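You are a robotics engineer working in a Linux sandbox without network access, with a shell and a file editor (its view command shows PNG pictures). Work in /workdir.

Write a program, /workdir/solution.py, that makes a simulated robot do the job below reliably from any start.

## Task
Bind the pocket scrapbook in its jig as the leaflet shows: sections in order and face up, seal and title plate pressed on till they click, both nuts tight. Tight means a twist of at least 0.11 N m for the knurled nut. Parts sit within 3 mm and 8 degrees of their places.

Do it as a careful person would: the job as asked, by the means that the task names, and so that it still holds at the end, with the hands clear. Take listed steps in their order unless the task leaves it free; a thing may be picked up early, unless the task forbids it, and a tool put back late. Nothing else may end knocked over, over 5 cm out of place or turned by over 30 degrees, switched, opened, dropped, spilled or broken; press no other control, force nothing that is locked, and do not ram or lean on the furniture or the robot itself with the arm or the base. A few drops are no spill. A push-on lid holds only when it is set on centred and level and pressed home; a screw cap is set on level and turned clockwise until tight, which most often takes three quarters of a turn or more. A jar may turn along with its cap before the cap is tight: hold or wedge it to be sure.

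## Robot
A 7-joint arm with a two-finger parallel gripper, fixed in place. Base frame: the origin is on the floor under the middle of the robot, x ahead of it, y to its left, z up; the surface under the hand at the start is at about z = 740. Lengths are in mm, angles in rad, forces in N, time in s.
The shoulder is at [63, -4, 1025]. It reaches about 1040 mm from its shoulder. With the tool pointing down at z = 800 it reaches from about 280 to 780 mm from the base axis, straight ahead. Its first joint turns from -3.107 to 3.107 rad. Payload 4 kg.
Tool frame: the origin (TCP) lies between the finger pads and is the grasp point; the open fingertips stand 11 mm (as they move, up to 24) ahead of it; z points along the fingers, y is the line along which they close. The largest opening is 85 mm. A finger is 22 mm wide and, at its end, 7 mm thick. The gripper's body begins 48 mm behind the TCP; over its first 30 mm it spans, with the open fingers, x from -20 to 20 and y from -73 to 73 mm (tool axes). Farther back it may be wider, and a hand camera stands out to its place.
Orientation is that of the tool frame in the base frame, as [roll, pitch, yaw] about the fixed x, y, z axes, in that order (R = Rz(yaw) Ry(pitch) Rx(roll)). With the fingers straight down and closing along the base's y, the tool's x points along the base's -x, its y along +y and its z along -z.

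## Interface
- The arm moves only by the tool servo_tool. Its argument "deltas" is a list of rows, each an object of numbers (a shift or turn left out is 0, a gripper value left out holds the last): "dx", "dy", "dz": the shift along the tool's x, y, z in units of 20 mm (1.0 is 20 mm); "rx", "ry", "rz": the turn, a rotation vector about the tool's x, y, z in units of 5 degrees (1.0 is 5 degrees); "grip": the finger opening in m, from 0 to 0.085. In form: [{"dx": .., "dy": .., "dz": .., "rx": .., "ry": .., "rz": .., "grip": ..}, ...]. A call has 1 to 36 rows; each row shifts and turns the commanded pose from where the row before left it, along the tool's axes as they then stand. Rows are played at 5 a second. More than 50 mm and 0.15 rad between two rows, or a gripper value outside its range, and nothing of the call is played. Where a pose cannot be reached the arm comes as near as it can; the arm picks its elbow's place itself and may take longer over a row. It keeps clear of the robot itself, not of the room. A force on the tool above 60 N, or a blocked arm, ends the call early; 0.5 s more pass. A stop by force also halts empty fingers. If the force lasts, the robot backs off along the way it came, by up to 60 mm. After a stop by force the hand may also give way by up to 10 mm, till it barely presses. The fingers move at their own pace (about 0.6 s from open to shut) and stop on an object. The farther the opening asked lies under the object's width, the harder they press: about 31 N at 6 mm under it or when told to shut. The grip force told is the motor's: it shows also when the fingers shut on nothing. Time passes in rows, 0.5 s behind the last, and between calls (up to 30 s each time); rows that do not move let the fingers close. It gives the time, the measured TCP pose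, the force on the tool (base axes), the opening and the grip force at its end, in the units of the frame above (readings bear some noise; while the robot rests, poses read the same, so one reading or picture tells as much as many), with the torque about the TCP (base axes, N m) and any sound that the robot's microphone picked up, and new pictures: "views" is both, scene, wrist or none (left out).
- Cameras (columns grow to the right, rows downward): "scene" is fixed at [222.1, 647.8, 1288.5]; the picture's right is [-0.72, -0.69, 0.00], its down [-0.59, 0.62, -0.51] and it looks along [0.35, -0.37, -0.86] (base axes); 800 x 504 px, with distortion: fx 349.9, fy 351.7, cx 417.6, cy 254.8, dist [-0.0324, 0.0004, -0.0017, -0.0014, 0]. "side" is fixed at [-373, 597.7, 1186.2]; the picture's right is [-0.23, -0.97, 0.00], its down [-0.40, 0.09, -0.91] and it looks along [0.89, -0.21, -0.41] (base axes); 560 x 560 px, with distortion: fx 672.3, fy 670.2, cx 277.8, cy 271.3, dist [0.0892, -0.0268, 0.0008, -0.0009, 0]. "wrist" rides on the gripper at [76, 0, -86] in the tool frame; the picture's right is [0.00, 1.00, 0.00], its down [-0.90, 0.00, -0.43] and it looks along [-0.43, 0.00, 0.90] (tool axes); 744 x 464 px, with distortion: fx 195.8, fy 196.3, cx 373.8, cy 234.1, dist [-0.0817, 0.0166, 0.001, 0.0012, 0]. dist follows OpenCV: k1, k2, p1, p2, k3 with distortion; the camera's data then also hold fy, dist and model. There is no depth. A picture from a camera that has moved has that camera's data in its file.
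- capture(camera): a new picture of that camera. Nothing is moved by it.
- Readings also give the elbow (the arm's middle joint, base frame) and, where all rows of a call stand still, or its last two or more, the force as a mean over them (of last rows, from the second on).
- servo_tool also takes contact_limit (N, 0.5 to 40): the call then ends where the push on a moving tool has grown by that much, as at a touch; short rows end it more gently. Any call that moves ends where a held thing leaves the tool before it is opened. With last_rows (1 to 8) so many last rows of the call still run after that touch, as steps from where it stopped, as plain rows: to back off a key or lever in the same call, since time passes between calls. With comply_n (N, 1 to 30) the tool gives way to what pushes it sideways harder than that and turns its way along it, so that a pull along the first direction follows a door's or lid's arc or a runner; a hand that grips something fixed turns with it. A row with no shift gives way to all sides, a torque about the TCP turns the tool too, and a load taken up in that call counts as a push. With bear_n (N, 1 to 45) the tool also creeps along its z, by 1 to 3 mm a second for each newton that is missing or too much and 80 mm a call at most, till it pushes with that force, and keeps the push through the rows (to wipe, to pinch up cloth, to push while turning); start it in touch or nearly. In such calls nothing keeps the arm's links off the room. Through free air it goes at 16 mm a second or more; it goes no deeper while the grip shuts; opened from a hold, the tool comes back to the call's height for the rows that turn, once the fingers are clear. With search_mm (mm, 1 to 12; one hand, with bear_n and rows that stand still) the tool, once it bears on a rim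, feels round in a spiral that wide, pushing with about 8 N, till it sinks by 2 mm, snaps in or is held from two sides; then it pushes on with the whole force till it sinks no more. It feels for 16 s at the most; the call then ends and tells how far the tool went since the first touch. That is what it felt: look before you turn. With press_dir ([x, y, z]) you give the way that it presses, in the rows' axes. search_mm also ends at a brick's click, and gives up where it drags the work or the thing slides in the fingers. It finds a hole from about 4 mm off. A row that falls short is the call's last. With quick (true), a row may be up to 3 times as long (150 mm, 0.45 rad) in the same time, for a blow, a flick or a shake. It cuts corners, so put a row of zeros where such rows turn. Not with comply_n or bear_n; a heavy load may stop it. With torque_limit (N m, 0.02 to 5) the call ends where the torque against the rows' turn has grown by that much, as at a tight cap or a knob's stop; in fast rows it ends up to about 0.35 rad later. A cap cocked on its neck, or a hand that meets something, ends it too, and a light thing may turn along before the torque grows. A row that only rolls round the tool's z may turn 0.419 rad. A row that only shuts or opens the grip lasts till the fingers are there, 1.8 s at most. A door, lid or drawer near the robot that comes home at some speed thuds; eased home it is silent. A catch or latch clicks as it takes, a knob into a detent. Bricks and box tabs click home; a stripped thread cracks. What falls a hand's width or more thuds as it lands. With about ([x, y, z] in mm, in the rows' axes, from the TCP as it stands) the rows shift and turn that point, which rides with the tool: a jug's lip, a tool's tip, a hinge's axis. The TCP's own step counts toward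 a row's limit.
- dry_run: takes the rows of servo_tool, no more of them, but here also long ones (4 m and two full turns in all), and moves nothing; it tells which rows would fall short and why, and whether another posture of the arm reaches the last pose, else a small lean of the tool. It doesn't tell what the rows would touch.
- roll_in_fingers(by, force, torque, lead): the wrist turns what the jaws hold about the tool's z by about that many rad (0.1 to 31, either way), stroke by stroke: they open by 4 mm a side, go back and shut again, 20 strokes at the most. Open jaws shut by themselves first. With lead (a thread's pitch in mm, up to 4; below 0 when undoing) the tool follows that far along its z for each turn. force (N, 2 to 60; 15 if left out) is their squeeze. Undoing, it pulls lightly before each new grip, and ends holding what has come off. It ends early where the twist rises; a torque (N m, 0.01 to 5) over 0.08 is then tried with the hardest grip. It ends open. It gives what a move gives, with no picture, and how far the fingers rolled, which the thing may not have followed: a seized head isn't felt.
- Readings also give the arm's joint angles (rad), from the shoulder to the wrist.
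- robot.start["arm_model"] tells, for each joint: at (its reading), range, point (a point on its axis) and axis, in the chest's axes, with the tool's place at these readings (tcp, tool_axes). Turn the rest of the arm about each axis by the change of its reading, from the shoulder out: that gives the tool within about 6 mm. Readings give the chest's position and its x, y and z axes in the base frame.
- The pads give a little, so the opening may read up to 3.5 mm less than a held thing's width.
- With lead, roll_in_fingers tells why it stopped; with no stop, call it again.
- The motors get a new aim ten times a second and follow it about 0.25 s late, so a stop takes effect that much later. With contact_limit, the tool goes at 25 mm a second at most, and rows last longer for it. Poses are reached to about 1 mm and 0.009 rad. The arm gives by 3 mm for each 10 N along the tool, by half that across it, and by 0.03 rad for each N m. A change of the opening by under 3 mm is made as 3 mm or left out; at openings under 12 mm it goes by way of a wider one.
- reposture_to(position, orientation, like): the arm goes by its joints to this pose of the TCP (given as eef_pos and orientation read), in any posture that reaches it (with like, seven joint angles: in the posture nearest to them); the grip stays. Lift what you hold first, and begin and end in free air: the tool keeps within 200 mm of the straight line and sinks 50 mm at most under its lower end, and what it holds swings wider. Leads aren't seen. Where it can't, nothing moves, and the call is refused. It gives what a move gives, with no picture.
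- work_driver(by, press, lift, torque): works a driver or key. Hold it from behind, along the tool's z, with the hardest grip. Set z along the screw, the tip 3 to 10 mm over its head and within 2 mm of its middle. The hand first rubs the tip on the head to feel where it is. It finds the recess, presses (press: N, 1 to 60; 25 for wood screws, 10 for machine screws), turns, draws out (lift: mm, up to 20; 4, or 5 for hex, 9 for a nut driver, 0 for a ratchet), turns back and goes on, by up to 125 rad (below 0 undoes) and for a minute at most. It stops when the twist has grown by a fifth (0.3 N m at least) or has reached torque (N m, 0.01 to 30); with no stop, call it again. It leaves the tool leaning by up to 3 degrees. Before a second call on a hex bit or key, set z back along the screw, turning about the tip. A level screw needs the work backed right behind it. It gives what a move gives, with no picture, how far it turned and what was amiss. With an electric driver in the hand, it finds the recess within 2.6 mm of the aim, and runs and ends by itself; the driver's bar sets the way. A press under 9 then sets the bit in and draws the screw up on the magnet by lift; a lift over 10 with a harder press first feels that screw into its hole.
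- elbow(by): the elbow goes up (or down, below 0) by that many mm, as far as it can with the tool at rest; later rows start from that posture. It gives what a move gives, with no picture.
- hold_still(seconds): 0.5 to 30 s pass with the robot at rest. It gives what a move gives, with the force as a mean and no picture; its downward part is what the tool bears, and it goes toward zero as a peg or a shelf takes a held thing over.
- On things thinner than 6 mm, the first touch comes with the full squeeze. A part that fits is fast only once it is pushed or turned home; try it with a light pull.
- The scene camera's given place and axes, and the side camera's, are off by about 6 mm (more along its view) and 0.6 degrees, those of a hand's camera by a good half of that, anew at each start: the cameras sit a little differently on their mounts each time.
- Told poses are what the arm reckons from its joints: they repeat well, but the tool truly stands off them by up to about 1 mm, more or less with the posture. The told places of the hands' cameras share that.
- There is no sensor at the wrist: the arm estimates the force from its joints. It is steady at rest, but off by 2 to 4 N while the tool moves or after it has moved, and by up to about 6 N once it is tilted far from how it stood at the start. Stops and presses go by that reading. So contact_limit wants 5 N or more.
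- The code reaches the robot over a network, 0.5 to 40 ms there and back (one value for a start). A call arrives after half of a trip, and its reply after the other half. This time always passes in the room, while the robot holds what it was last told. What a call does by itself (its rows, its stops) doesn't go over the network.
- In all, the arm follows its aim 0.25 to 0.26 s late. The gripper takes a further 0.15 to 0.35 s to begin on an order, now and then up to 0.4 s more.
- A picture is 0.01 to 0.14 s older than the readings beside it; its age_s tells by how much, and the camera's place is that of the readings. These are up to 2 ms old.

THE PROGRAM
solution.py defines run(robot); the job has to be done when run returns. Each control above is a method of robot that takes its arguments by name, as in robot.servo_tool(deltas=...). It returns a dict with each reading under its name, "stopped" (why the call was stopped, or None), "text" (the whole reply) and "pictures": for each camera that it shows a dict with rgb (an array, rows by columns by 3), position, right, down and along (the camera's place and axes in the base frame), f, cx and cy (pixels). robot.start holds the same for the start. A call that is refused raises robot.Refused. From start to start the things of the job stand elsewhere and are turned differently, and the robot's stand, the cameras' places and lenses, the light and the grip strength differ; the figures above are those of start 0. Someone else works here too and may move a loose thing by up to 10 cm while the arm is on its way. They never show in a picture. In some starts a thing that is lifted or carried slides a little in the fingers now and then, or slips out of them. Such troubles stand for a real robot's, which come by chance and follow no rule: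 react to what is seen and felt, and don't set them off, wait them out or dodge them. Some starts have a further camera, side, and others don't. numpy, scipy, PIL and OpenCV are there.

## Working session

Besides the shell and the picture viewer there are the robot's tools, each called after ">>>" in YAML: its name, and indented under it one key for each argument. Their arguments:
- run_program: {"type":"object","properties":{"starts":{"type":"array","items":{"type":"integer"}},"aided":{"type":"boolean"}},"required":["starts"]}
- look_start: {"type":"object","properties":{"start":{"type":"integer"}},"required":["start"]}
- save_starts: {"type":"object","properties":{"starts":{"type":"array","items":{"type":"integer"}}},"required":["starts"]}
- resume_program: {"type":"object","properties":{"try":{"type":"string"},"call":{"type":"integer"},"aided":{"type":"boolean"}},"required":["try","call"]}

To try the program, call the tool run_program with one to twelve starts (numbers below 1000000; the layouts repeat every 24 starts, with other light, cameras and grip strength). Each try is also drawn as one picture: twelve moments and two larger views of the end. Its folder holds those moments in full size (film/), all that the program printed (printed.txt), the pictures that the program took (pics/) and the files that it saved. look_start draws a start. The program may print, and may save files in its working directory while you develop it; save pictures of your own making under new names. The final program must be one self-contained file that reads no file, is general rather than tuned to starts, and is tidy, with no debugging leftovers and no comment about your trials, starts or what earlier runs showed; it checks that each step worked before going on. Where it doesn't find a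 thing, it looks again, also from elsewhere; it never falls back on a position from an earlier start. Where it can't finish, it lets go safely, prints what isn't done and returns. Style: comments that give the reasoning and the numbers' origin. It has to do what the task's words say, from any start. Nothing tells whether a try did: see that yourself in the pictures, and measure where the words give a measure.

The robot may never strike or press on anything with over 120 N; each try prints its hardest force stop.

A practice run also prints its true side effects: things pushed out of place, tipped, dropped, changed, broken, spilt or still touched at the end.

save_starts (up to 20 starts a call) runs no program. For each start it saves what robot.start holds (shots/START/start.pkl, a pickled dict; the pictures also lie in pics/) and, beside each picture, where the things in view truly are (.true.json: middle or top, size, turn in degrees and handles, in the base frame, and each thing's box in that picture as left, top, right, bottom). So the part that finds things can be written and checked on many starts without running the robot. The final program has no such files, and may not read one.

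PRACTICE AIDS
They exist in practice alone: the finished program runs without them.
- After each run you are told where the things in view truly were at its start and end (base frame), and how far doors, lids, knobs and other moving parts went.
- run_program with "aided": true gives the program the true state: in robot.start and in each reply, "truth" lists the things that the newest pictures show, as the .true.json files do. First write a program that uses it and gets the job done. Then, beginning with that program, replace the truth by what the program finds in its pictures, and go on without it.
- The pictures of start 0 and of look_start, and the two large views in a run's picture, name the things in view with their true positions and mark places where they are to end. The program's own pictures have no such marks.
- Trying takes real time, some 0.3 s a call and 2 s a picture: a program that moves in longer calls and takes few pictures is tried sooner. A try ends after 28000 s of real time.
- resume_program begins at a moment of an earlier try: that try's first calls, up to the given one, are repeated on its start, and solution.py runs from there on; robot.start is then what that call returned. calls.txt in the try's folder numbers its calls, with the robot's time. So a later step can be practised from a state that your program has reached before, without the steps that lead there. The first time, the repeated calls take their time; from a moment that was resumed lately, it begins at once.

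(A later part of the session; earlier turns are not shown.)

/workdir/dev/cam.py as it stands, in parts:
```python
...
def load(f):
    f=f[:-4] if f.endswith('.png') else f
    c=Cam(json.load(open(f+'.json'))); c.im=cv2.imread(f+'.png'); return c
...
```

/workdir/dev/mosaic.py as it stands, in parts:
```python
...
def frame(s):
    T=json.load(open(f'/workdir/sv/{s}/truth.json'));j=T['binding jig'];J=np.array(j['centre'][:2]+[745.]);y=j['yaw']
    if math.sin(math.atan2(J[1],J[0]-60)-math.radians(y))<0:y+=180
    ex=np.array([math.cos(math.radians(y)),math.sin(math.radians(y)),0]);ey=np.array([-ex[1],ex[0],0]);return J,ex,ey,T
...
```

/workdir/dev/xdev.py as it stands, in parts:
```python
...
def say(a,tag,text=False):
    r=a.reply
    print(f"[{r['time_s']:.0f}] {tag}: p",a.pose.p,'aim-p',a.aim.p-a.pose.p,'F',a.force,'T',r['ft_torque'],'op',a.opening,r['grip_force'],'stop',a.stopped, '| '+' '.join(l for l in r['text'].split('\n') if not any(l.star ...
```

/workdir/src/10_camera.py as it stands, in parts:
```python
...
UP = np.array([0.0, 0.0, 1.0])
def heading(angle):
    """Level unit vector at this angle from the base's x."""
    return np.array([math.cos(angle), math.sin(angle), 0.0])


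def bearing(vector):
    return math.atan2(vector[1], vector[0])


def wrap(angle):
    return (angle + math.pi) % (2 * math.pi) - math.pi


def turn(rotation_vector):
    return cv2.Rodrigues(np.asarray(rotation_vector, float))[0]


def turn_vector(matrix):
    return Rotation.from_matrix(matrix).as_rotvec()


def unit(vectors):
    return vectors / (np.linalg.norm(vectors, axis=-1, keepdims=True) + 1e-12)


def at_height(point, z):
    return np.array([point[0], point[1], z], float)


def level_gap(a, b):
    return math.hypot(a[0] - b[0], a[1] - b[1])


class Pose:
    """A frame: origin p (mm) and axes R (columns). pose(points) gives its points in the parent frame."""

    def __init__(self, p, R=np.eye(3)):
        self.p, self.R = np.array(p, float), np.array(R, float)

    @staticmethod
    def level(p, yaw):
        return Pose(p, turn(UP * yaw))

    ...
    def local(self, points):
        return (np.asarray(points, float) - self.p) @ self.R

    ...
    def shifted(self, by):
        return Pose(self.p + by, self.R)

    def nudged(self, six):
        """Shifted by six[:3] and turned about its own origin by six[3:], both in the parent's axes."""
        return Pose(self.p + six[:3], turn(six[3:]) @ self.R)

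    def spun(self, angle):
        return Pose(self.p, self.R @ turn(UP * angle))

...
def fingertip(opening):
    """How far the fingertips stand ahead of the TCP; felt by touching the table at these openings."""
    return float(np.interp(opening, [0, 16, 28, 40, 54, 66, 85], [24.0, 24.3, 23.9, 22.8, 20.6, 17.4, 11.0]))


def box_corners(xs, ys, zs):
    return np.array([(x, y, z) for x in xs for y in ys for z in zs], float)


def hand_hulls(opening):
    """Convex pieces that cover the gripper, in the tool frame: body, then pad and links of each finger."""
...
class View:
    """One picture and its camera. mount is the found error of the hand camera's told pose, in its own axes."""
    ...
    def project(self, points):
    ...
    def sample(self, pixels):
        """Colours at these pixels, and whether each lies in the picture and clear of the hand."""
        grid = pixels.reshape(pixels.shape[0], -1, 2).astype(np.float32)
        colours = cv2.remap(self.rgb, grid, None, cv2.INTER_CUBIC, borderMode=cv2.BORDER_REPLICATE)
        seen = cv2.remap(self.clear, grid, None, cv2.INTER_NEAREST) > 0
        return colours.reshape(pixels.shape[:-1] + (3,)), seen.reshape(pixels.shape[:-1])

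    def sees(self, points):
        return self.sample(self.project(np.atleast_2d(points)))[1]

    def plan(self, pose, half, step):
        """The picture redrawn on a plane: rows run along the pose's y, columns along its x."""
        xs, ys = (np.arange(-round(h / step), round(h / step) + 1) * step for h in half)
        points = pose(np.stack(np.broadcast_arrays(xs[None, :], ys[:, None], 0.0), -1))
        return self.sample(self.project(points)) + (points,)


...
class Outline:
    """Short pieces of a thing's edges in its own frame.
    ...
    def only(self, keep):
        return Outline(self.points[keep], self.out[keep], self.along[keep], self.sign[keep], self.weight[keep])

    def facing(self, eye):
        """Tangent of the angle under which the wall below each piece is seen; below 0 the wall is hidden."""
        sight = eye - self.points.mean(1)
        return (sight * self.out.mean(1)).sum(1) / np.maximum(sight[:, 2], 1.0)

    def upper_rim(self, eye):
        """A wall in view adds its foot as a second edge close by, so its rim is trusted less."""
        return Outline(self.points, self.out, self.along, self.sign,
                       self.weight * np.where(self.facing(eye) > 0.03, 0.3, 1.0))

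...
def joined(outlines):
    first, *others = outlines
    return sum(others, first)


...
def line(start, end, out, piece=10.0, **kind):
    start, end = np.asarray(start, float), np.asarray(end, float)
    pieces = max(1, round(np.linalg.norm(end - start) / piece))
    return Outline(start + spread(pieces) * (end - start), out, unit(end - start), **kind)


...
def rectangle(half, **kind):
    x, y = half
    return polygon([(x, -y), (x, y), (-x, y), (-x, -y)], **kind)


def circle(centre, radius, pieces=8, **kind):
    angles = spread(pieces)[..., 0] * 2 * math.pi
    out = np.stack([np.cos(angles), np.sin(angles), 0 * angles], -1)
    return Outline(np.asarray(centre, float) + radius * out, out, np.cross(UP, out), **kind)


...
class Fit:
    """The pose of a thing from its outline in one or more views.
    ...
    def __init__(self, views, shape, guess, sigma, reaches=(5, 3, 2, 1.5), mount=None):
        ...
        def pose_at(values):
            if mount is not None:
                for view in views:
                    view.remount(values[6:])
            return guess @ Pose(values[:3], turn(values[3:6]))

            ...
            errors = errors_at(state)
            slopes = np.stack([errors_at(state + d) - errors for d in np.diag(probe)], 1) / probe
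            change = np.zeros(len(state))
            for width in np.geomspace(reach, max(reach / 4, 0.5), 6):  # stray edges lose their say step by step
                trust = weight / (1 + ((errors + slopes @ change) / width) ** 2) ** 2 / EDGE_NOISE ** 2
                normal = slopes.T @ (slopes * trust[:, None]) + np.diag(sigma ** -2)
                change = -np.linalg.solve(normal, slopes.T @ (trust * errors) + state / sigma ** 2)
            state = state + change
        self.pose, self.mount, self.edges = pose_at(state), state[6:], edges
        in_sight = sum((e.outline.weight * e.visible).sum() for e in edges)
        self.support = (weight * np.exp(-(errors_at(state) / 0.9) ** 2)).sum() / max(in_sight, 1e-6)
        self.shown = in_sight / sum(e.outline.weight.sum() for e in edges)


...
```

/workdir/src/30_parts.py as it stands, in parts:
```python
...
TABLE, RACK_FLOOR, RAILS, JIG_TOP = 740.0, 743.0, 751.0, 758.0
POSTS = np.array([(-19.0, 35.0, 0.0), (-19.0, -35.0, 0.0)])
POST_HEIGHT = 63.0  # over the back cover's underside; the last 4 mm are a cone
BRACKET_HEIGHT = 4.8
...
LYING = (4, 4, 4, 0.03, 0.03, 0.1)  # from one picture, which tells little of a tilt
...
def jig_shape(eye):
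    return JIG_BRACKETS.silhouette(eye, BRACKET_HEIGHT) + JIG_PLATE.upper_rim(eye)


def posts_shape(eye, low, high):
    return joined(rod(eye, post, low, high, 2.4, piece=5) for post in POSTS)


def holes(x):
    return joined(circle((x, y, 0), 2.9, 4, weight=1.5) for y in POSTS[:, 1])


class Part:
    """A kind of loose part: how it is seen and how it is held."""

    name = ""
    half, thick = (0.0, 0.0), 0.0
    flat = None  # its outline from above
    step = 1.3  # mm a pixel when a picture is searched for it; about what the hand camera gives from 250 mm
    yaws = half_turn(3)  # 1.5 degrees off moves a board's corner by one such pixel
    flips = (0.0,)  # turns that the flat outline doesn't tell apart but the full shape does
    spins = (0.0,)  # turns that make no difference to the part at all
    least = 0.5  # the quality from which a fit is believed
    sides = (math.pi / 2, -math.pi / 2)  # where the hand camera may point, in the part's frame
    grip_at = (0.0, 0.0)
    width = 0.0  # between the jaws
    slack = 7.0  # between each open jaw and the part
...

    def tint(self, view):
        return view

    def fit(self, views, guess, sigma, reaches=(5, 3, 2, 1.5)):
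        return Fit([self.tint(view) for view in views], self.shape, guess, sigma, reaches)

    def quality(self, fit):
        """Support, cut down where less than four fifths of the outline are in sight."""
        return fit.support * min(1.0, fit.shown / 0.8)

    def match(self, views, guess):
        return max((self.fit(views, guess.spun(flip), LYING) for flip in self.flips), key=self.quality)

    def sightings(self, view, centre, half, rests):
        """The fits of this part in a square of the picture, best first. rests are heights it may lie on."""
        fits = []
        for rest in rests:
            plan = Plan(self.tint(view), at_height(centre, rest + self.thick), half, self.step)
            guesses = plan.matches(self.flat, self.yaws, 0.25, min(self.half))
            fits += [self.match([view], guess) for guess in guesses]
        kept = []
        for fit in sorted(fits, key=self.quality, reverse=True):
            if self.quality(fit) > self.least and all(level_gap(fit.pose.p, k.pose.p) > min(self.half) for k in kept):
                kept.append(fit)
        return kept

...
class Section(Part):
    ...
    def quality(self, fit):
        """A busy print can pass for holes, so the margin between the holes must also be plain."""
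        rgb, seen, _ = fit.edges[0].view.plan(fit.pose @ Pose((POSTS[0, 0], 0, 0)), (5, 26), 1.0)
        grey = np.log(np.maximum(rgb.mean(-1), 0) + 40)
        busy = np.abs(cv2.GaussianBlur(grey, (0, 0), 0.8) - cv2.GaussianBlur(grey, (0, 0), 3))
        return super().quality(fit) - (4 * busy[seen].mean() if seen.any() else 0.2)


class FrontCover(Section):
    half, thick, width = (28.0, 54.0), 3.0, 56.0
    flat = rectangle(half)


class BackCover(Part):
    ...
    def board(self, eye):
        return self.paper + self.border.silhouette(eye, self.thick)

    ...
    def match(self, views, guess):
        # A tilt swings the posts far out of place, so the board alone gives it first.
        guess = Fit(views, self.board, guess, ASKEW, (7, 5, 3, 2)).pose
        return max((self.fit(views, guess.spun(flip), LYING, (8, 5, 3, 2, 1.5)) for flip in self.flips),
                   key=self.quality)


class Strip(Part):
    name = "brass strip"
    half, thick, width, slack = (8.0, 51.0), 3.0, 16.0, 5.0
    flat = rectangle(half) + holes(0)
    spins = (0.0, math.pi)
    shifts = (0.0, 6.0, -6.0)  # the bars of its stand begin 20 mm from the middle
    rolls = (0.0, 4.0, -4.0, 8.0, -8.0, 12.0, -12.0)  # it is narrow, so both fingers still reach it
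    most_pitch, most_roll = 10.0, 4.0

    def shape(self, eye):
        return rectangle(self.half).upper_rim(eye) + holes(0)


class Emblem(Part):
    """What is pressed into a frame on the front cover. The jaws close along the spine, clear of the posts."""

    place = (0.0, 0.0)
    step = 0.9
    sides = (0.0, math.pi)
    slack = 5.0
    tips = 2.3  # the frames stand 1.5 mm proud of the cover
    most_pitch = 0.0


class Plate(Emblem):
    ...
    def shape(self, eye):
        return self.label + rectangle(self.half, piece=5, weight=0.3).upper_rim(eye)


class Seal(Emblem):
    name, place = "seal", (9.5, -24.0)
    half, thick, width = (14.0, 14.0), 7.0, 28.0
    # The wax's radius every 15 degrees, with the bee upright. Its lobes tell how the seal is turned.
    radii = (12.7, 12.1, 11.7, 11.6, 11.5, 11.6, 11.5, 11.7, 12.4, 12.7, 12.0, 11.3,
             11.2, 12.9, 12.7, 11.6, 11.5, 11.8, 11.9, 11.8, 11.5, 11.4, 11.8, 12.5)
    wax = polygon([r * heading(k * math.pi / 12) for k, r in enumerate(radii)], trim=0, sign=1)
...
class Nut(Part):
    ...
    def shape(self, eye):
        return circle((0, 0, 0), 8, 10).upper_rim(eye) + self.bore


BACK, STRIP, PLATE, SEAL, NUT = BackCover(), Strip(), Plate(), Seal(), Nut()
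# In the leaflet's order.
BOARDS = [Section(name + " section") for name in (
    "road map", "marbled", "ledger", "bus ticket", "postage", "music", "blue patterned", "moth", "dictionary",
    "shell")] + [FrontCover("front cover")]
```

```bash
cd /workdir; python - <<'E'
s=open('src/10_camera.py').read()
s=s.replace('''class Pose:''','''def ramp(value, bad, good):
    return float(np.clip((value - bad) / (good - bad), 0, 1))


class Pose:''',1)
s=s.replace('''    def sees(self, points):
        return self.sample(self.project(np.atleast_2d(points)))[1]
''','''    def colours(self, pose, outline):
        """The colours in sight along an outline, lifted off zero so that ratios hold in deep shade."""
        colours, seen = self.sample(self.project(pose(outline.points.reshape(-1, 3))))
        return np.maximum(colours[seen], 0) + 8 if seen.any() else np.ones((1, 3))
''')
s=s.replace('''    def facing(self, eye):''','''    def moved(self, by, trust=1.0):
        return Outline(self.points + by, self.out, self.along, self.sign, self.weight * trust)

    def facing(self, eye):''')
s=s.replace("        self.pose, self.mount, self.edges = pose_at(state), state[6:], edges\n","        self.pose, self.mount, self.edges = pose_at(state), state[6:], edges\n")
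open('src/10_camera.py','w').write(s)

s=open('src/30_parts.py').read()
a=s.index("    def fit(self, views"); b=s.index("    def sightings(")
s=s[:a]+'''    def likeness(self, view, pose):
        """From 0 to 1: whether the colours at this pose are the part's. Edges alone fit many things."""
        return 1.0

    def fit(self, views, guess, sigma, reaches=(5, 3, 2, 1.5)):
        fit = Fit([self.tint(view) for view in views], self.shape, guess, sigma, reaches)
        fit.quality = fit.support * min(1.0, fit.shown / 0.8) * max(self.likeness(view, fit.pose) for view in views)
        return fit

    def match(self, views, guess):
        return best(self.fit(views, guess.spun(flip), LYING) for flip in self.flips)

'''+s[b:]
s=s.replace('''        for fit in sorted(fits, key=self.quality, reverse=True):
            if self.quality(fit) > self.least and''','''        for fit in sorted(fits, key=lambda fit: -fit.quality):
            if fit.quality > self.least and''')
s=s.replace("self.yaws, 0.25, min(self.half))","self.yaws, 0.3, min(self.half))")
s=s.replace('''class Part:''','''def best(fits):
    return max(fits, key=lambda fit: fit.quality)


def hole_contrast(view, pose, x, y):
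    """A hole's colour against the face round it, as a logarithm."""
    hole, face = (view.colours(pose, circle((x, y, 0), radius, 2)) for radius in (1.0, 5.3))
    return np.log(hole.mean(0) / np.median(face, 0))


class Part:''')
a=s.index("    def quality(self, fit):\n        \"\"\"A busy"); b=s.index("class FrontCover")
s=s[:a]+'''    def likeness(self, view, pose):
        """A busy print can pass for holes, so the margin between the holes must also be plain."""
        rgb, seen, _ = view.plan(pose @ Pose((POSTS[0, 0], 0, 0)), (5, 26), 1.0)
        grey = np.log(np.maximum(rgb.mean(-1), 0) + 40)
        busy = np.abs(cv2.GaussianBlur(grey, (0, 0), 0.8) - cv2.GaussianBlur(grey, (0, 0), 3))
        pierced = max(np.abs(hole_contrast(view, pose, x, y)).max() for x, y, _ in POSTS)
        return ramp(busy[seen].mean() if seen.any() else 0.05, 0.2, 0.0) * ramp(pierced, -0.15, 0.25)


'''+s[b:]
s=s.replace('''    def match(self, views, guess):
        # A tilt''','''    def likeness(self, view, pose):
        border, paper = (view.colours(pose, rectangle(half)).mean(-1) for half in ((26, 52), (20, 46)))
        return ramp(np.percentile(border, 70) / np.median(paper), 0.8, 0.6)

    def match(self, views, guess):
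        # A tilt''')
s=s.replace('''        return max((self.fit(views, guess.spun(flip), LYING, (8, 5, 3, 2, 1.5)) for flip in self.flips),
                   key=self.quality)''','''        return best(self.fit(views, guess.spun(flip), LYING, (8, 5, 3, 2, 1.5)) for flip in self.flips)''')
s=s.replace('''        return rectangle(self.half).upper_rim(eye) + holes(0)
''','''        return rectangle(self.half).upper_rim(eye) + holes(0)

    def likeness(self, view, pose):
        face = view.colours(pose, rectangle((4, 27)))
        brassy = ramp(np.percentile(face[:, 2] / face[:, 0], 30), 1.2, 0.6)
        return brassy * ramp(max(hole_contrast(view, pose, 0, y).mean() for y in POSTS[:, 1]), 0.0, -0.5)
''')
s=s.replace("width, slack = (8.0, 51.0), 3.0, 16.0, 5.0","width, slack = (8.0, 51.0), 3.0, 16.0, 4.5")
s=s.replace('''piece=5, weight=0.3).upper_rim(eye)
''','''piece=5, weight=0.3).upper_rim(eye)

    def likeness(self, view, pose):
        """A white label with dark lettering, in a brass rim that has much less blue in it."""
        paper, rim = (view.colours(pose, rectangle(half)) for half in ((11, 5), (14.2, 8.2)))
        lettering = view.colours(pose, line((-9, 0, 0), (9, 0, 0), UP, piece=4))
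        whiter = np.median(paper[:, 2] / paper[:, 0]) - np.percentile(rim[:, 2] / rim[:, 0], 70)
        return ramp(whiter, 0.0, 0.1) * ramp(lettering.mean() / np.median(paper.mean(-1)), 1.05, 0.9)
''')
s=s.replace('''    def tint(self, view):
        """Red''','''    def likeness(self, view, pose):
        red, green, _ = view.colours(pose, circle((0, 0, 0), 9, 4)).T
        return ramp(np.percentile((red - green) / (red + 30), 20), 0.15, 0.35)

    def tint(self, view):
        """Red''')
s=s.replace('''10).upper_rim(eye) + self.bore
''','''10).upper_rim(eye) + self.bore

    def likeness(self, view, pose):
        """A smooth face round a dark bore, and another colour beyond it on most sides."""
        face, beyond = (np.log(view.colours(pose, circle((0, 0, 0), radius, 4))) for radius in (5.3, 10.5))
        rough = np.abs(face - np.roll(face, 1, 0)).mean()
        apart = np.percentile(np.abs(beyond - np.median(face, 0)).max(-1), 30)
        return ramp(hole_contrast(view, pose, 0, 0).mean(), -0.1, -0.4) * ramp(rough, 0.14, 0.07) * ramp(apart, 0, 0.15)
''')
open('src/30_parts.py','w').write(s)
E
cat > src/20_arm.py <<'E'


# ---------------------------------------------------------------- the arm

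ROW_MM, ROW_RAD = 20.0, math.radians(5)  # servo_tool's units
MOST_ROWS = 36
SHOULDER = np.array([60.0, 0.0, 1025.0])
WRIST_TO_TCP = 309.5  # from the arm's model, as is the 735 mm of upper arm and forearm together
REACH = 720.0  # shoulder to wrist, with the elbow still a little bent
MOST_WRIST_ROLL = math.radians(150)  # the last joint ends at 175 degrees
TOUCH = 6.0  # N; the force reading errs by up to 4 N while the arm moves


class Setback(Exception):
    """A step went wrong in a way that another try may mend."""


def downward(angle):
    """Tool axes with the fingers straight down and the camera's side (tool x) at this angle."""
    return np.c_[heading(angle), np.cross(-UP, heading(angle)), -UP]


def stance(pose):
    """A tool pose's roll against the direction away from the shoulder, and its lean in its own axes."""
    axis = np.cross(-UP, pose.R[:, 2])
    lean = unit(axis) * math.atan2(np.linalg.norm(axis), -pose.R[2, 2])
    upright = turn(-lean) @ pose.R
    return wrap(bearing(upright[:, 0]) - bearing(pose.p - SHOULDER)), lean @ upright


def in_reach(tool):
    wrist = tool((0, 0, -WRIST_TO_TCP))
    return (np.linalg.norm(wrist - SHOULDER) <= REACH and level_gap(wrist, SHOULDER) > 230
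            and abs(stance(tool)[0]) < MOST_WRIST_ROLL - 0.3 * tool.tilt)


def drawn_in(tool):
    """The same pose, shifted level toward the shoulder as far as it takes to reach it."""
    wrist = tool((0, 0, -WRIST_TO_TCP)) - SHOULDER
    excess = math.hypot(*wrist[:2]) - math.sqrt((REACH + 5) ** 2 - wrist[2] ** 2)
    return tool.shifted(-max(excess, 0.0) * unit(at_height(wrist, 0)))


def between(a, b, step):
    """Poses along the straight line from a to b. The hand rolls the way round that the last joint allows."""
    (roll_a, lean_a), (roll_b, lean_b) = stance(a), stance(b)
    first = roll_a + bearing(a.p - SHOULDER)
    roll = roll_b - roll_a + wrap(bearing(b.p - SHOULDER) - bearing(a.p - SHOULDER))
    swing = abs(roll) + np.linalg.norm(lean_b - lean_a)
    count = max(1, math.ceil(max(np.linalg.norm(b.p - a.p) / step, swing / 0.13)))  # a row turns 0.15 rad at most
    return [Pose(a.p + s * (b.p - a.p), downward(first + s * roll) @ turn(lean_a + s * (lean_b - lean_a)))
            for s in np.arange(1, count + 1) / count]


class Arm:
    """The controls in terms of poses. aim is the commanded pose, from which the next rows count."""

    def __init__(self, robot):
        self.robot = robot
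        self.mount = np.zeros(6)
        self.clicked = False
        self.read(robot.start)
        self.aim = self.pose

    def read(self, reply):
        self.reply = reply
        self.pose = Pose(reply["eef_pos"], Rotation.from_euler("xyz", reply["orientation"]).as_matrix())
        self.opening, self.stopped = reply["opening"], reply.get("stopped") or ""
        sounds = "".join(line for line in reply.get("text", "").splitlines() if line.startswith("heard"))
        self.clicked |= "snap" in sounds or "click" in sounds

    def rows(self, poses):
        rows = []
        for before, after in zip([self.aim] + poses, poses):
            step = np.r_[before.local(after.p) / ROW_MM, turn_vector(before.R.T @ after.R) / ROW_RAD]
            rows.append(dict(zip(("dx", "dy", "dz", "rx", "ry", "rz"), map(float, step))))
        return rows

    def play(self, poses, grip=None, **options):
        """Runs one row a pose. True if it ended at a touch that it was told to feel for."""
        for first in range(0, len(poses), MOST_ROWS):
            part = poses[first:first + MOST_ROWS]
            rows = self.rows(part)
            if grip is not None:
                rows[0]["grip"] = float(np.clip(grip, 0, 85)) / 1000
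            self.read(self.robot.servo_tool(deltas=rows, **options))
            self.aim = self.commanded([self.aim] + part, options)
            if self.stopped and options and "left the tool" not in self.stopped:
                return True
            if self.stopped:
                raise Setback(self.stopped)
        return False

    def commanded(self, poses, options):
        """Where the robot counts on from after a call along these poses."""
        if "row's line" in self.stopped:
            path = [pose for a, b in zip(poses, poses[1:]) for pose in between(a, b, 0.2)]
            return min(path, key=lambda pose: np.linalg.norm(pose.p - self.pose.p))
        last = poses[-1]
        if self.stopped or "bear_n" in options or np.linalg.norm(last.p - self.pose.p) > 5:
            return self.pose
        # The readings scatter about the commanded pose; leaning toward them keeps small errors from adding up.
        return last.nudged(0.4 * np.r_[self.pose.p - last.p, turn_vector(self.pose.R @ last.R.T)])

    def move(self, *goals, step=35.0, **options):
        """Goes through the goals, step mm a row, and rests for a row so that a picture shows the last pose."""
        poses = [self.aim]
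        for goal in goals:
            poses += map(drawn_in, between(poses[-1], goal, step))
        return self.play(poses[1:] + poses[-1:], **options)

    def feel(self, goal, step=3.0):
        """Goes slowly toward the goal; True if something was met on the way."""
        return self.move(goal, step=step, contact_limit=TOUCH)

    def rise(self, by, step=20.0):
        self.move(self.aim.shifted(by * UP), step=step)

    def settle(self, goal, within=0.4):
        """The joints stick and come to rest up to 1 mm off, elsewhere after each new approach of 3 mm or more."""
        for _ in range(6):
            self.move(goal.shifted(3 * UP), goal)
            twist = abs(turn_vector(self.pose.R @ goal.R.T)[2])
            if level_gap(self.pose.p, goal.p) + 20 * twist < within:
                break

    def grip(self, opening):
        self.play([self.aim], grip=opening)

    def bear(self, force):
        self.play([self.aim] * 4, bear_n=force)

    def roll(self, **options):
        self.read(self.robot.roll_in_fingers(**options))
        self.aim = self.pose

    def look(self):
        picture = self.robot.capture(camera="wrist")["pictures"]["wrist"]
        return View(picture, self.mount, self.pose, self.opening)
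E
python - <<'E'
import pickle
st=pickle.load(open('/workdir/shots/0/start.pkl','rb')); print(list(st)); print(st['text'][:900]); print(list(st['pictures']['wrist']))
E
grep -h -o "heard[^|]*" /workdir/runs/0*/printed.txt | sort | uniq -c | head; grep -h -o "stop stopped.*" /workdir/runs/0*/printed.txt | cut -c1-200 | sed 's/row [0-9]*/row N/' | sort | uniq -c | sort -rn | head -12; head -c 1500 /workdir/runs/020_start0/printed.txt
```

```text
['stopped', 'text', 'time_s', 'eef_pos', 'orientation', 'force', 'ft_torque', 'opening', 'grip_force', 'joint angles', 'elbow', 'chest position', 'chest axes', 'pictures', 'arm_model']
time_s: 0.0
eef_pos: [369.3, 275.5, 983.6]
orientation: [-3.141, 0.0, 3.14]
force: [0.0, 0.0, 0.0]
ft_torque: [0.0, 0.0, 0.0]
opening: 85.1
grip_force: 0.0
joint angles: [0.595, 0.319, -0.173, 1.688, 0.059, 1.138, 2.358]
elbow: [172.1, 68.9, 1424.8]
chest position: [-0.2, 0.2, 1024.8]
chest axes: [[1.0, 0.0, 0.0], [0.0, 1.0, 0.0], [0.0, 0.0, 1.0]]
['position', 'right', 'down', 'along', 'f', 'cx', 'cy', 'fy', 'dist', 'model', 'age_s', 'rgb']
      2 heard: snap
      8 stop stopped in row N: the force on the tool changed by as much as was asked; the commanded pose now lies on the row's line, as far along as the tool got 
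      2 stop stopped in row N: the force on the tool changed by as much as was asked; the commanded pose now lies on the row's line, as far along as the tool got | stopped in row 8: the force on the tool chan
      2 stop stopped in row N: the force on the tool changed by as much as was asked; the commanded pose now lies on the row's line, as far along as the tool got | stopped in row 7: the force on the tool chan
      2 stop stopped in row N: the force on the tool changed by as much as was asked; the commanded pose now lies on the row's line, as far along as the tool got | stopped in row 2: the force on the tool chan
      1 stop stopped in row N: the held thing left the tool; the commanded pose is now the measured one 
      1 stop stopped in row N: the force on the tool changed by as much as was asked; the commanded pose now lies on the row's line, as far along as the tool got | stopped in row 21: the force on the tool ch
      1 stop stopped in row N: the force on the tool changed by as much as was asked; the commanded pose now lies on the row's line, as far along as the tool got | stopped in row 12: the force on the tool ch
      1 stop stopped in row N: the force on the tool changed by as much as was asked; the commanded pose now lies on the row's line, as far along as the tool got | stopped in row 10: the force on the tool ch
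      1 stop stopped in row N: the force on the tool changed by as much as was asked; the commanded pose now lies on the row's line, as far along as the tool got t 91.3
      1 stop stopped in row N: the force on the tool changed by as much as was asked; the commanded pose now lies on the row's line, as far along as the tool got t 84.2
      1 stop stopped in row N: the force on the tool changed by as much as was asked; the commanded pose now lies on the row's line, as far along as the tool got t 77.0
      1 stop stopped in row N: the force on the tool changed by as much as was asked; the commanded pose now lies on the row's line, as far along as the tool got t 69.7
nut [271.09 597.15 750.43] 0.33271273021077125 [  0.18   0.02 -15.87  -0.08   0.03   0.01]
[435] grip: p [270.9 597.2 769.4] aim-p [ 0.07 -0.02 -0.01] F [ 0.3 -1.3  0.2] T [0.07, 0.01, 0.11] op 16.0 27.4 stop None 
[-1.77 -0.03 18.2 ] 0.8617007858068343
[445] over: p [406.9 508.5 852.3] aim-p [-0.04 -0.44  0.24] F [ 0.6 -1.9  0.4] T [0.19, 0.18, 0.02] op 15.7 26.6 stop None 
[447] touch: p [406.8 508.7 845.7] aim-p [ 0.04 -0.81 -0.07] F [ 0.9 -2.1  0.7] T [0.14, 0.06, 0.06] op 15.7 26.7 stop stopped in row 6: the force on the tool changed by as much as was asked; the commanded pose now lies on the row's line, as far along as the tool got 
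nut bottom 817.0035820979259
[469] roll: p [404.7 504.8 843.5] aim-p [0. 0. 0.] F [ 0.4 -1.7 -0.2] T [0.27, 0.12, -0.11] op 24.1 0.1 stop None | mean force: [0.7, -2.31, -0.62] fingers rolled: 6.004 strokes: 3
-130 ([424.0, 471.0, 789.0], 0.0, 0)
[500] roll: p [405.9 504.5 843.1] aim-p [0. 0. 0.] F [ 0.7 -1.6  1. ] T [0.17, 0.1, -0.04] op 24.1 0.1 stop None | mean force: [0.79, -1.62, 1.22] fingers rolled: 6.004 strokes: 3
-113 ([425.0, 470.0, 789.0], 0.0, 0)
[531] roll: p [405.8 504.9 842.4] aim-p [0. 0. 0.] F [ 0.1 -2.4  0.7] T [0.16, 0.04, -0.07] op 24.1 0.1 stop None | mean force: [0.03, -2.51, 0.69] fingers rolled: 6.004 strokes: 3
-97 ([424.0, 470.0, 789.0], 0.0, 0)
[562] roll: p [406.5 504.3 841.2] aim-p [0. 0. 0.] F [ 1.1 -1.4  0.5] T [0.13, 0.2, 0.03] op 24.1 0.0 stop None | mean force: [1.14, -1.44, 0.57] fingers rolled: 6.004 stro
```

```bash
cd /workdir; cat runs/020_start0/printed.txt | cut -c1-260 | tail -8
cat > src/40_grasp.py <<'E'


# ---------------------------------------------------------------- choosing a grasp

FINGER_HALF = 11.0
PITCHES = (0, 3, -3, 6, -6, *(sign * degrees for degrees in range(10, 51, 5) for sign in (1, -1)))
# What is known to be free, in the jig's frame: the racks end about 330 mm to either side, the table some way
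# beyond, and the leaflet leans back from about 170 mm behind the jig.
FREE_SIDE, FREE_BACK = 410.0, 170.0


def hand_points(opening):
    """Points all over the hand, in the tool frame: gripper, camera housing and wrist."""
    wrist = np.array([48 * heading(k * math.pi / 4) + z * UP for k in range(8) for z in (-110, -310)])
    hulls = hand_hulls(opening) + [box_corners((50, 100), (-25, 25), (-75, -130)), wrist]
    return np.unique(np.vstack([((hull[:, None] + hull) / 2).reshape(-1, 3) for hull in hulls]), axis=0)


class Grasp:
    """A way to hold a part. tool is the tool's pose in the part's frame.

    A pitch (about the line on which the jaws close) or a roll leans the hand back toward the robot, for parts
    that an upright hand can't reach. room is how far the fingers' lowest corner may go under the part.
    """

    def __init__(self, part, side, pitch, roll, shift, room):
        pitched = downward(side) @ turn((0, math.radians(pitch), 0))
        R = pitched @ turn((math.radians(roll), 0, 0))
        corner = FINGER_HALF * abs(pitched[2, 0]) + (part.width / 2 + 4) * abs(R[2, 1])
        # Leaning fingers meet the part with their lowest corner, so they go on till that is at its middle.
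        tip = (np.array([*part.grip_at, max(part.tips, corner - room) - part.thick]) + shift * heading(side)
               + FINGER_HALF * at_height(pitched[:, 2], 0))
        self.part, self.side = part, side
        self.tool = Pose(tip - R[:, 2] * fingertip(part.width), R)
        self.opening = min(part.width + 2 * part.slack, 85.0)
        self.upright = abs(pitch) <= part.most_pitch and abs(roll) <= part.most_roll
        self.cost = abs(pitch) + 3 * abs(roll) + 0.15 * abs(shift)

    def over(self, pose, height=0.0, back=0.0):
        """The tool's pose on its way in to a part at pose; back draws the camera more nearly over the part."""
        way = height * (UP - 0.5 * at_height(self.tool.R[:, 2], 0)) - back * self.upright * heading(self.side)
        return pose @ self.tool.shifted(way)

    def spin_for(self, seat):
        """The seat, turned as the part allows, that suits the wrist best; None if the hand can't get there."""
        seats = [seat.spun(spin) for spin in self.part.spins]
        seats = [s for s in seats if self.upright and in_reach(self.over(s)) and in_reach(self.over(s, 50))]
        return min(seats, key=lambda s: abs(stance(self.over(s))[0]), default=None)


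def crowding(grasp, pose, book, points):
    """How far (mm) the hand stands out of the space known to be free when it takes a part at pose."""
    part = book.jig.local(pose.p)
    hand = np.vstack([book.jig.local(tool(points)) for tool in (grasp.over(pose), grasp.over(pose, 75, 35))])
    height = hand[:, 2] + JIG_TOP - TABLE
    beside = np.abs(hand[:, 0]).max() - max(FREE_SIDE, abs(part[0]) + 25)
    behind = (hand[:, 1] - 0.5 * height).max() - max(FREE_BACK, part[1] + 15)
    low = RAILS + 15 - TABLE - height[np.tile(points[:, 2] < -40, 2)].min()  # the body over racks and boards
    struck = not book.covers(part) and book.covers(hand, 3).any()
    return max(beside, 0) + max(behind, 0) + 10 * max(low, 0) + 40 * struck


def choose_grasp(part, pose, seat, book, failed=()):
    """The easiest grasp on a part at pose, best one that can take it straight to seat; None if out of reach.

    Costs are in degrees of pitch. failed holds tool poses that came to nothing, and their like is avoided.
    """
    raised = pose.tilt < 0.05 and abs(pose.p[2] - part.thick - RAILS) < 2
    room = RAILS - RACK_FLOOR - 1 if raised else 0.0
    grasps = [Grasp(part, side, pitch, roll, shift, room)
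              for side in part.sides for pitch in PITCHES for roll in part.rolls for shift in part.shifts]
    points = hand_points(grasps[0].opening)
    chosen, least = None, 150.0
    for grasp in sorted(grasps, key=lambda grasp: grasp.cost):
        if grasp.cost >= least:
            break
        tool = grasp.over(pose)
        if not (in_reach(tool) and in_reach(grasp.over(pose, 25))):
            continue
        cost = grasp.cost + abs(stance(tool)[0]) + crowding(grasp, pose, book, points)
        cost += 25 * (grasp.spin_for(seat) is None)  # it would have to be set down and taken again
        cost += sum(10 * ramp(level_gap(tool.p, f.p) / 15 + np.linalg.norm(turn_vector(f.R.T @ tool.R)), 1, 0)
                    for f in failed)
        if cost < least:
            chosen, least = grasp, cost
    return chosen
E
cat > src/50_book.py <<'E'


# ---------------------------------------------------------------- the book in its jig

class Book:
    """pose is the middle of the back cover's underside; it has 0.6 mm of play in the jig."""

    def __init__(self, jig):
        self.jig = self.pose = jig
        self.layers = []
        self.nuts = []  # the posts that have one

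    @property
    def top(self):
        return sum(part.thick for part in self.layers)

    def seat(self, part):
        """Where the part goes next."""
        if part is NUT:
            place = POSTS[len(self.nuts), :2]
        else:
            place = part.place
        return self.pose @ Pose((*place, self.top + part.thick))

    def covers(self, points, margin=0.0):
        """Whether points in the jig's frame lie in the jig or the book."""
        x, y, z = np.moveaxis(np.asarray(points), -1, 0)
        x, y, z = np.abs(x) - margin, np.abs(y) - margin, z - margin
        return (x < 50) & (y < 75) & (z < BRACKET_HEIGHT) | (x < 28) & (y < 54) & (z < POST_HEIGHT + 5) & bool(self.layers)

    def shape(self, eye):
        """The posts count most; what lies on them, and the jig, may be half a millimetre off."""
        jig = jig_shape(eye)
        if not self.layers:
            return jig
        middles = jig.points.mean(1)
        sight = (eye - middles) / (eye[2] - middles[:, 2:])
        passing = middles + sight * (np.linspace(6, max(self.top, 6), 8)[:, None, None] - middles[:, 2:])
        hidden = ((np.abs(passing[..., 0]) < 29) & (np.abs(passing[..., 1]) < 55)).any(0)
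        outlines = [jig.only(~hidden).moved(0, 0.15), posts_shape(eye, self.top + 1, POST_HEIGHT - 5)]
        for layer in range(len(self.layers) - 1 - (self.layers[-1] is STRIP), len(self.layers)):
            part = self.layers[layer]
            origin = np.array([*part.place, sum(p.thick for p in self.layers[:layer + 1])])
            rim = part.board(eye - origin) if part is BACK else rectangle(part.half).upper_rim(eye - origin)
            outlines.append(rim.moved(origin, 0.4))
        return joined(outlines)

    def fit(self, views, guess):
        return Fit(views, self.shape, guess, (3, 3, 0.7, 0.001, 0.001, 0.05))

    def move_to(self, pose):
        self.jig = self.pose = Pose.level(at_height(pose.p, JIG_TOP), pose.yaw)
E
cat > src/55_stock.py <<'E'


# ---------------------------------------------------------------- the loose parts on the table

def table_colour(view, jig):
    """The bare table's colour, which stands for the light and the camera's colour cast."""
    rgb, seen, _ = view.plan(Pose(at_height(jig.p, TABLE), jig.R), (380, 170), 2.0)
    rgb = cv2.GaussianBlur(rgb, (0, 0), 1)
    rough = cv2.GaussianBlur(np.abs(cv2.Laplacian(rgb.mean(-1), cv2.CV_32F)), (0, 0), 2)
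    high, low = rgb.max(-1), rgb.min(-1)
    return np.median(rgb[seen & (high < 235) & (low > 0.68 * high) & (rough < np.percentile(rough[seen], 40))], 0)


def looks(view, pose, table):
    """What tells the boards apart, as logarithms of colour ratios, and how far this picture can be trusted."""
    rgb, seen, points = view.plan(pose, (24, 49), 1.0)
    x, y, _ = np.moveaxis(pose.local(points), -1, 0)
    margin, page = seen & (x < -12) & (np.abs(np.abs(y) - 35) > 7), seen & (x > -6)
    if margin.sum() < 150 or page.sum() < 600:
        return np.zeros(len(LOOKS_SPREAD)), 0.0
    colour = np.log(np.clip(rgb, 0, 255) + 8)
    # Pale paper burns out in full light, so the margin's darkest third gives its colour.
    darkest = colour[margin][colour[margin].sum(1) <= np.percentile(colour[margin].sum(1), 30)]
    paper = np.median(darkest, 0) - np.log(table + 8)
    lightness = np.percentile(colour[margin].mean(1), 80) - np.log(table + 8).mean()
    mask = page.astype(np.float32)
    ground = cv2.GaussianBlur(colour * mask[..., None], (0, 0), 4) / (cv2.GaussianBlur(mask, (0, 0), 4) + 1e-6)[..., None]
    printing = (colour - ground)[page]
    shade, strength = printing.mean(1), np.sqrt((printing ** 2).mean()) + 1e-4
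    ink = printing[shade <= np.percentile(shade, 6)].mean(0)
    ink /= np.abs(ink).mean() + 1e-6
    colourful = np.sqrt(((printing - shade[:, None]) ** 2).mean()) / strength
    cast = colour[page].mean(0) - colour[margin].mean(0)
    hues = [c[channel] - c[1] for c in (paper, ink, cast) for channel in (0, 2)]
    unburnt = (rgb[margin | page].max(-1) < 250).mean()
    return np.r_[hues, lightness, math.log(strength), colourful], 0.1 + unburnt


LOOKS = np.zeros((11, 9))
LOOKS_SPREAD = np.ones(9)


def misfit(features):
    """For each board, how unlike it these looks are. One stray feature counts for little."""
    return 2.5 * np.log1p(((features - LOOKS) / LOOKS_SPREAD) ** 2 / 4).sum(-1)


class Track:
    """A thing seen on the table, and what all its pictures say."""

    def __init__(self):
        self.pose, self.quality = None, 0.0
        self.misfits, self.weight = np.zeros(len(BOARDS)), 1e-6

    def doubt(self, part):
        return 20 * (1 - self.quality) + (self.misfits[BOARDS.index(part)] / self.weight if part in BOARDS else 0)


class Stock:
    """The parts that still lie about. The boards share one list, and are told apart all together."""

    def __init__(self, book, table):
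        self.book, self.table = book, table
        self.boards = []
        self.others = {part: [] for part in (BACK, PLATE, SEAL, STRIP, NUT)}

    def tracks(self, part):
        return self.others.get(part, self.boards)

    def note(self, view, part, centre, half, rests):
        """Searches a picture for parts of this kind, and returns the tracks of those seen."""
        seen = []
        for fit in part.sightings(view, centre, half, rests):
            if self.bound(part, fit.pose):
                continue
            misfits, weight = np.zeros(len(BOARDS)), 0.0
            if part in BOARDS:
                features, weight = looks(view, fit.pose, self.table)
                misfits, weight = misfit(features), weight * fit.quality
            track = next((t for t in self.tracks(part) if level_gap(t.pose.p, fit.pose.p) < min(part.half)
                          and t not in seen and misfits[t.misfits.argmin()] - misfits.min() < 15), None)
            if track is None:
                track = Track()
                self.tracks(part).append(track)
            track.pose, track.quality = fit.pose, max(track.quality, fit.quality)
            track.misfits, track.weight = track.misfits + weight * misfits, track.weight + weight
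            seen.append(track)
        return seen

    def bound(self, part, pose):
        """Whether what is seen at this pose belongs to the book already."""
        at = self.book.pose.local(pose.p)
        if part is NUT:
            return any(level_gap(at, post) < 8 for post in self.book.nuts)
        return part in BOARDS and level_gap(at, (0, 0)) < 8 and at[2] < self.book.top + 2.5

    def likeliest(self, part):
        """The track that is this part, or None."""
        tracks = self.tracks(part)
        wanted = [board for board in BOARDS if board not in self.book.layers] if part in BOARDS else [part]
        # Each part may also stay without a track, at a doubt that a true sighting doesn't reach.
        doubts = np.array([[track.doubt(p) for track in tracks] + [MOST_DOUBT] * len(wanted) for p in wanted])
        column = linear_sum_assignment(doubts)[1][wanted.index(part)]
        return tracks[column] if column < len(tracks) else None

    def forget(self, part, track):
        self.tracks(part).remove(track)


MOST_DOUBT = 25.0
E
python - <<'E'
s=open('/workdir/src/30_parts.py').read()
s=s.replace('''    flat = None  # its outline from above
''','''    place = (0.0, 0.0)  # in the book's frame
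    flat = None  # its outline from above
''').replace('''    place = (0.0, 0.0)
    step = 0.9
''','''    step = 0.9
''').replace('''    name = "brass strip"
''','''    name, place = "brass strip", (POSTS[0, 0], 0.0)
''')
open('/workdir/src/30_parts.py','w').write(s)
E
```

```text
[562] roll: p [406.5 504.3 841.2] aim-p [0. 0. 0.] F [ 1.1 -1.4  0.5] T [0.13, 0.2, 0.03] op 24.1 0.0 stop None | mean force: [1.14, -1.44, 0.57] fingers rolled: 6.004 strokes: 3
-81 ([424.0, 470.0, 789.0], 0.0, 0)
[594] roll: p [406.  504.5 840.5] aim-p [0. 0. 0.] F [-0.3 -1.4  0.4] T [0.14, 0.0, -0.07] op 24.1 0.1 stop None | mean force: [-0.4, -1.36, 0.42] fingers rolled: 6.004 strokes: 4
-65 ([425.0, 470.0, 789.0], 0.0, 0)
[625] roll: p [406.1 504.9 839.4] aim-p [0. 0. 0.] F [ 1.2 -1.3 -0.5] T [0.04, 0.17, -0.05] op 24.1 0.0 stop None | mean force: [1.21, -1.4, -0.59] fingers rolled: 6.004 strokes: 4
-48 ([425.0, 470.0, 789.0], 0.0, 0)
[643] roll: p [405.9 505.3 839.3] aim-p [0. 0. 0.] F [ 0.7 -1.4  1. ] T [-0.01, 0.12, -0.04] op 24.1 0.0 stop the twist at the wrist rose to the torque asked for | mean force: [0.35, -1.37, 1.04] fingers rolled: 1.885 strokes: 3 stopped: the twist at the wrist
-133 ([425.0, 470.0, 789.0], 0.0, 0)
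```

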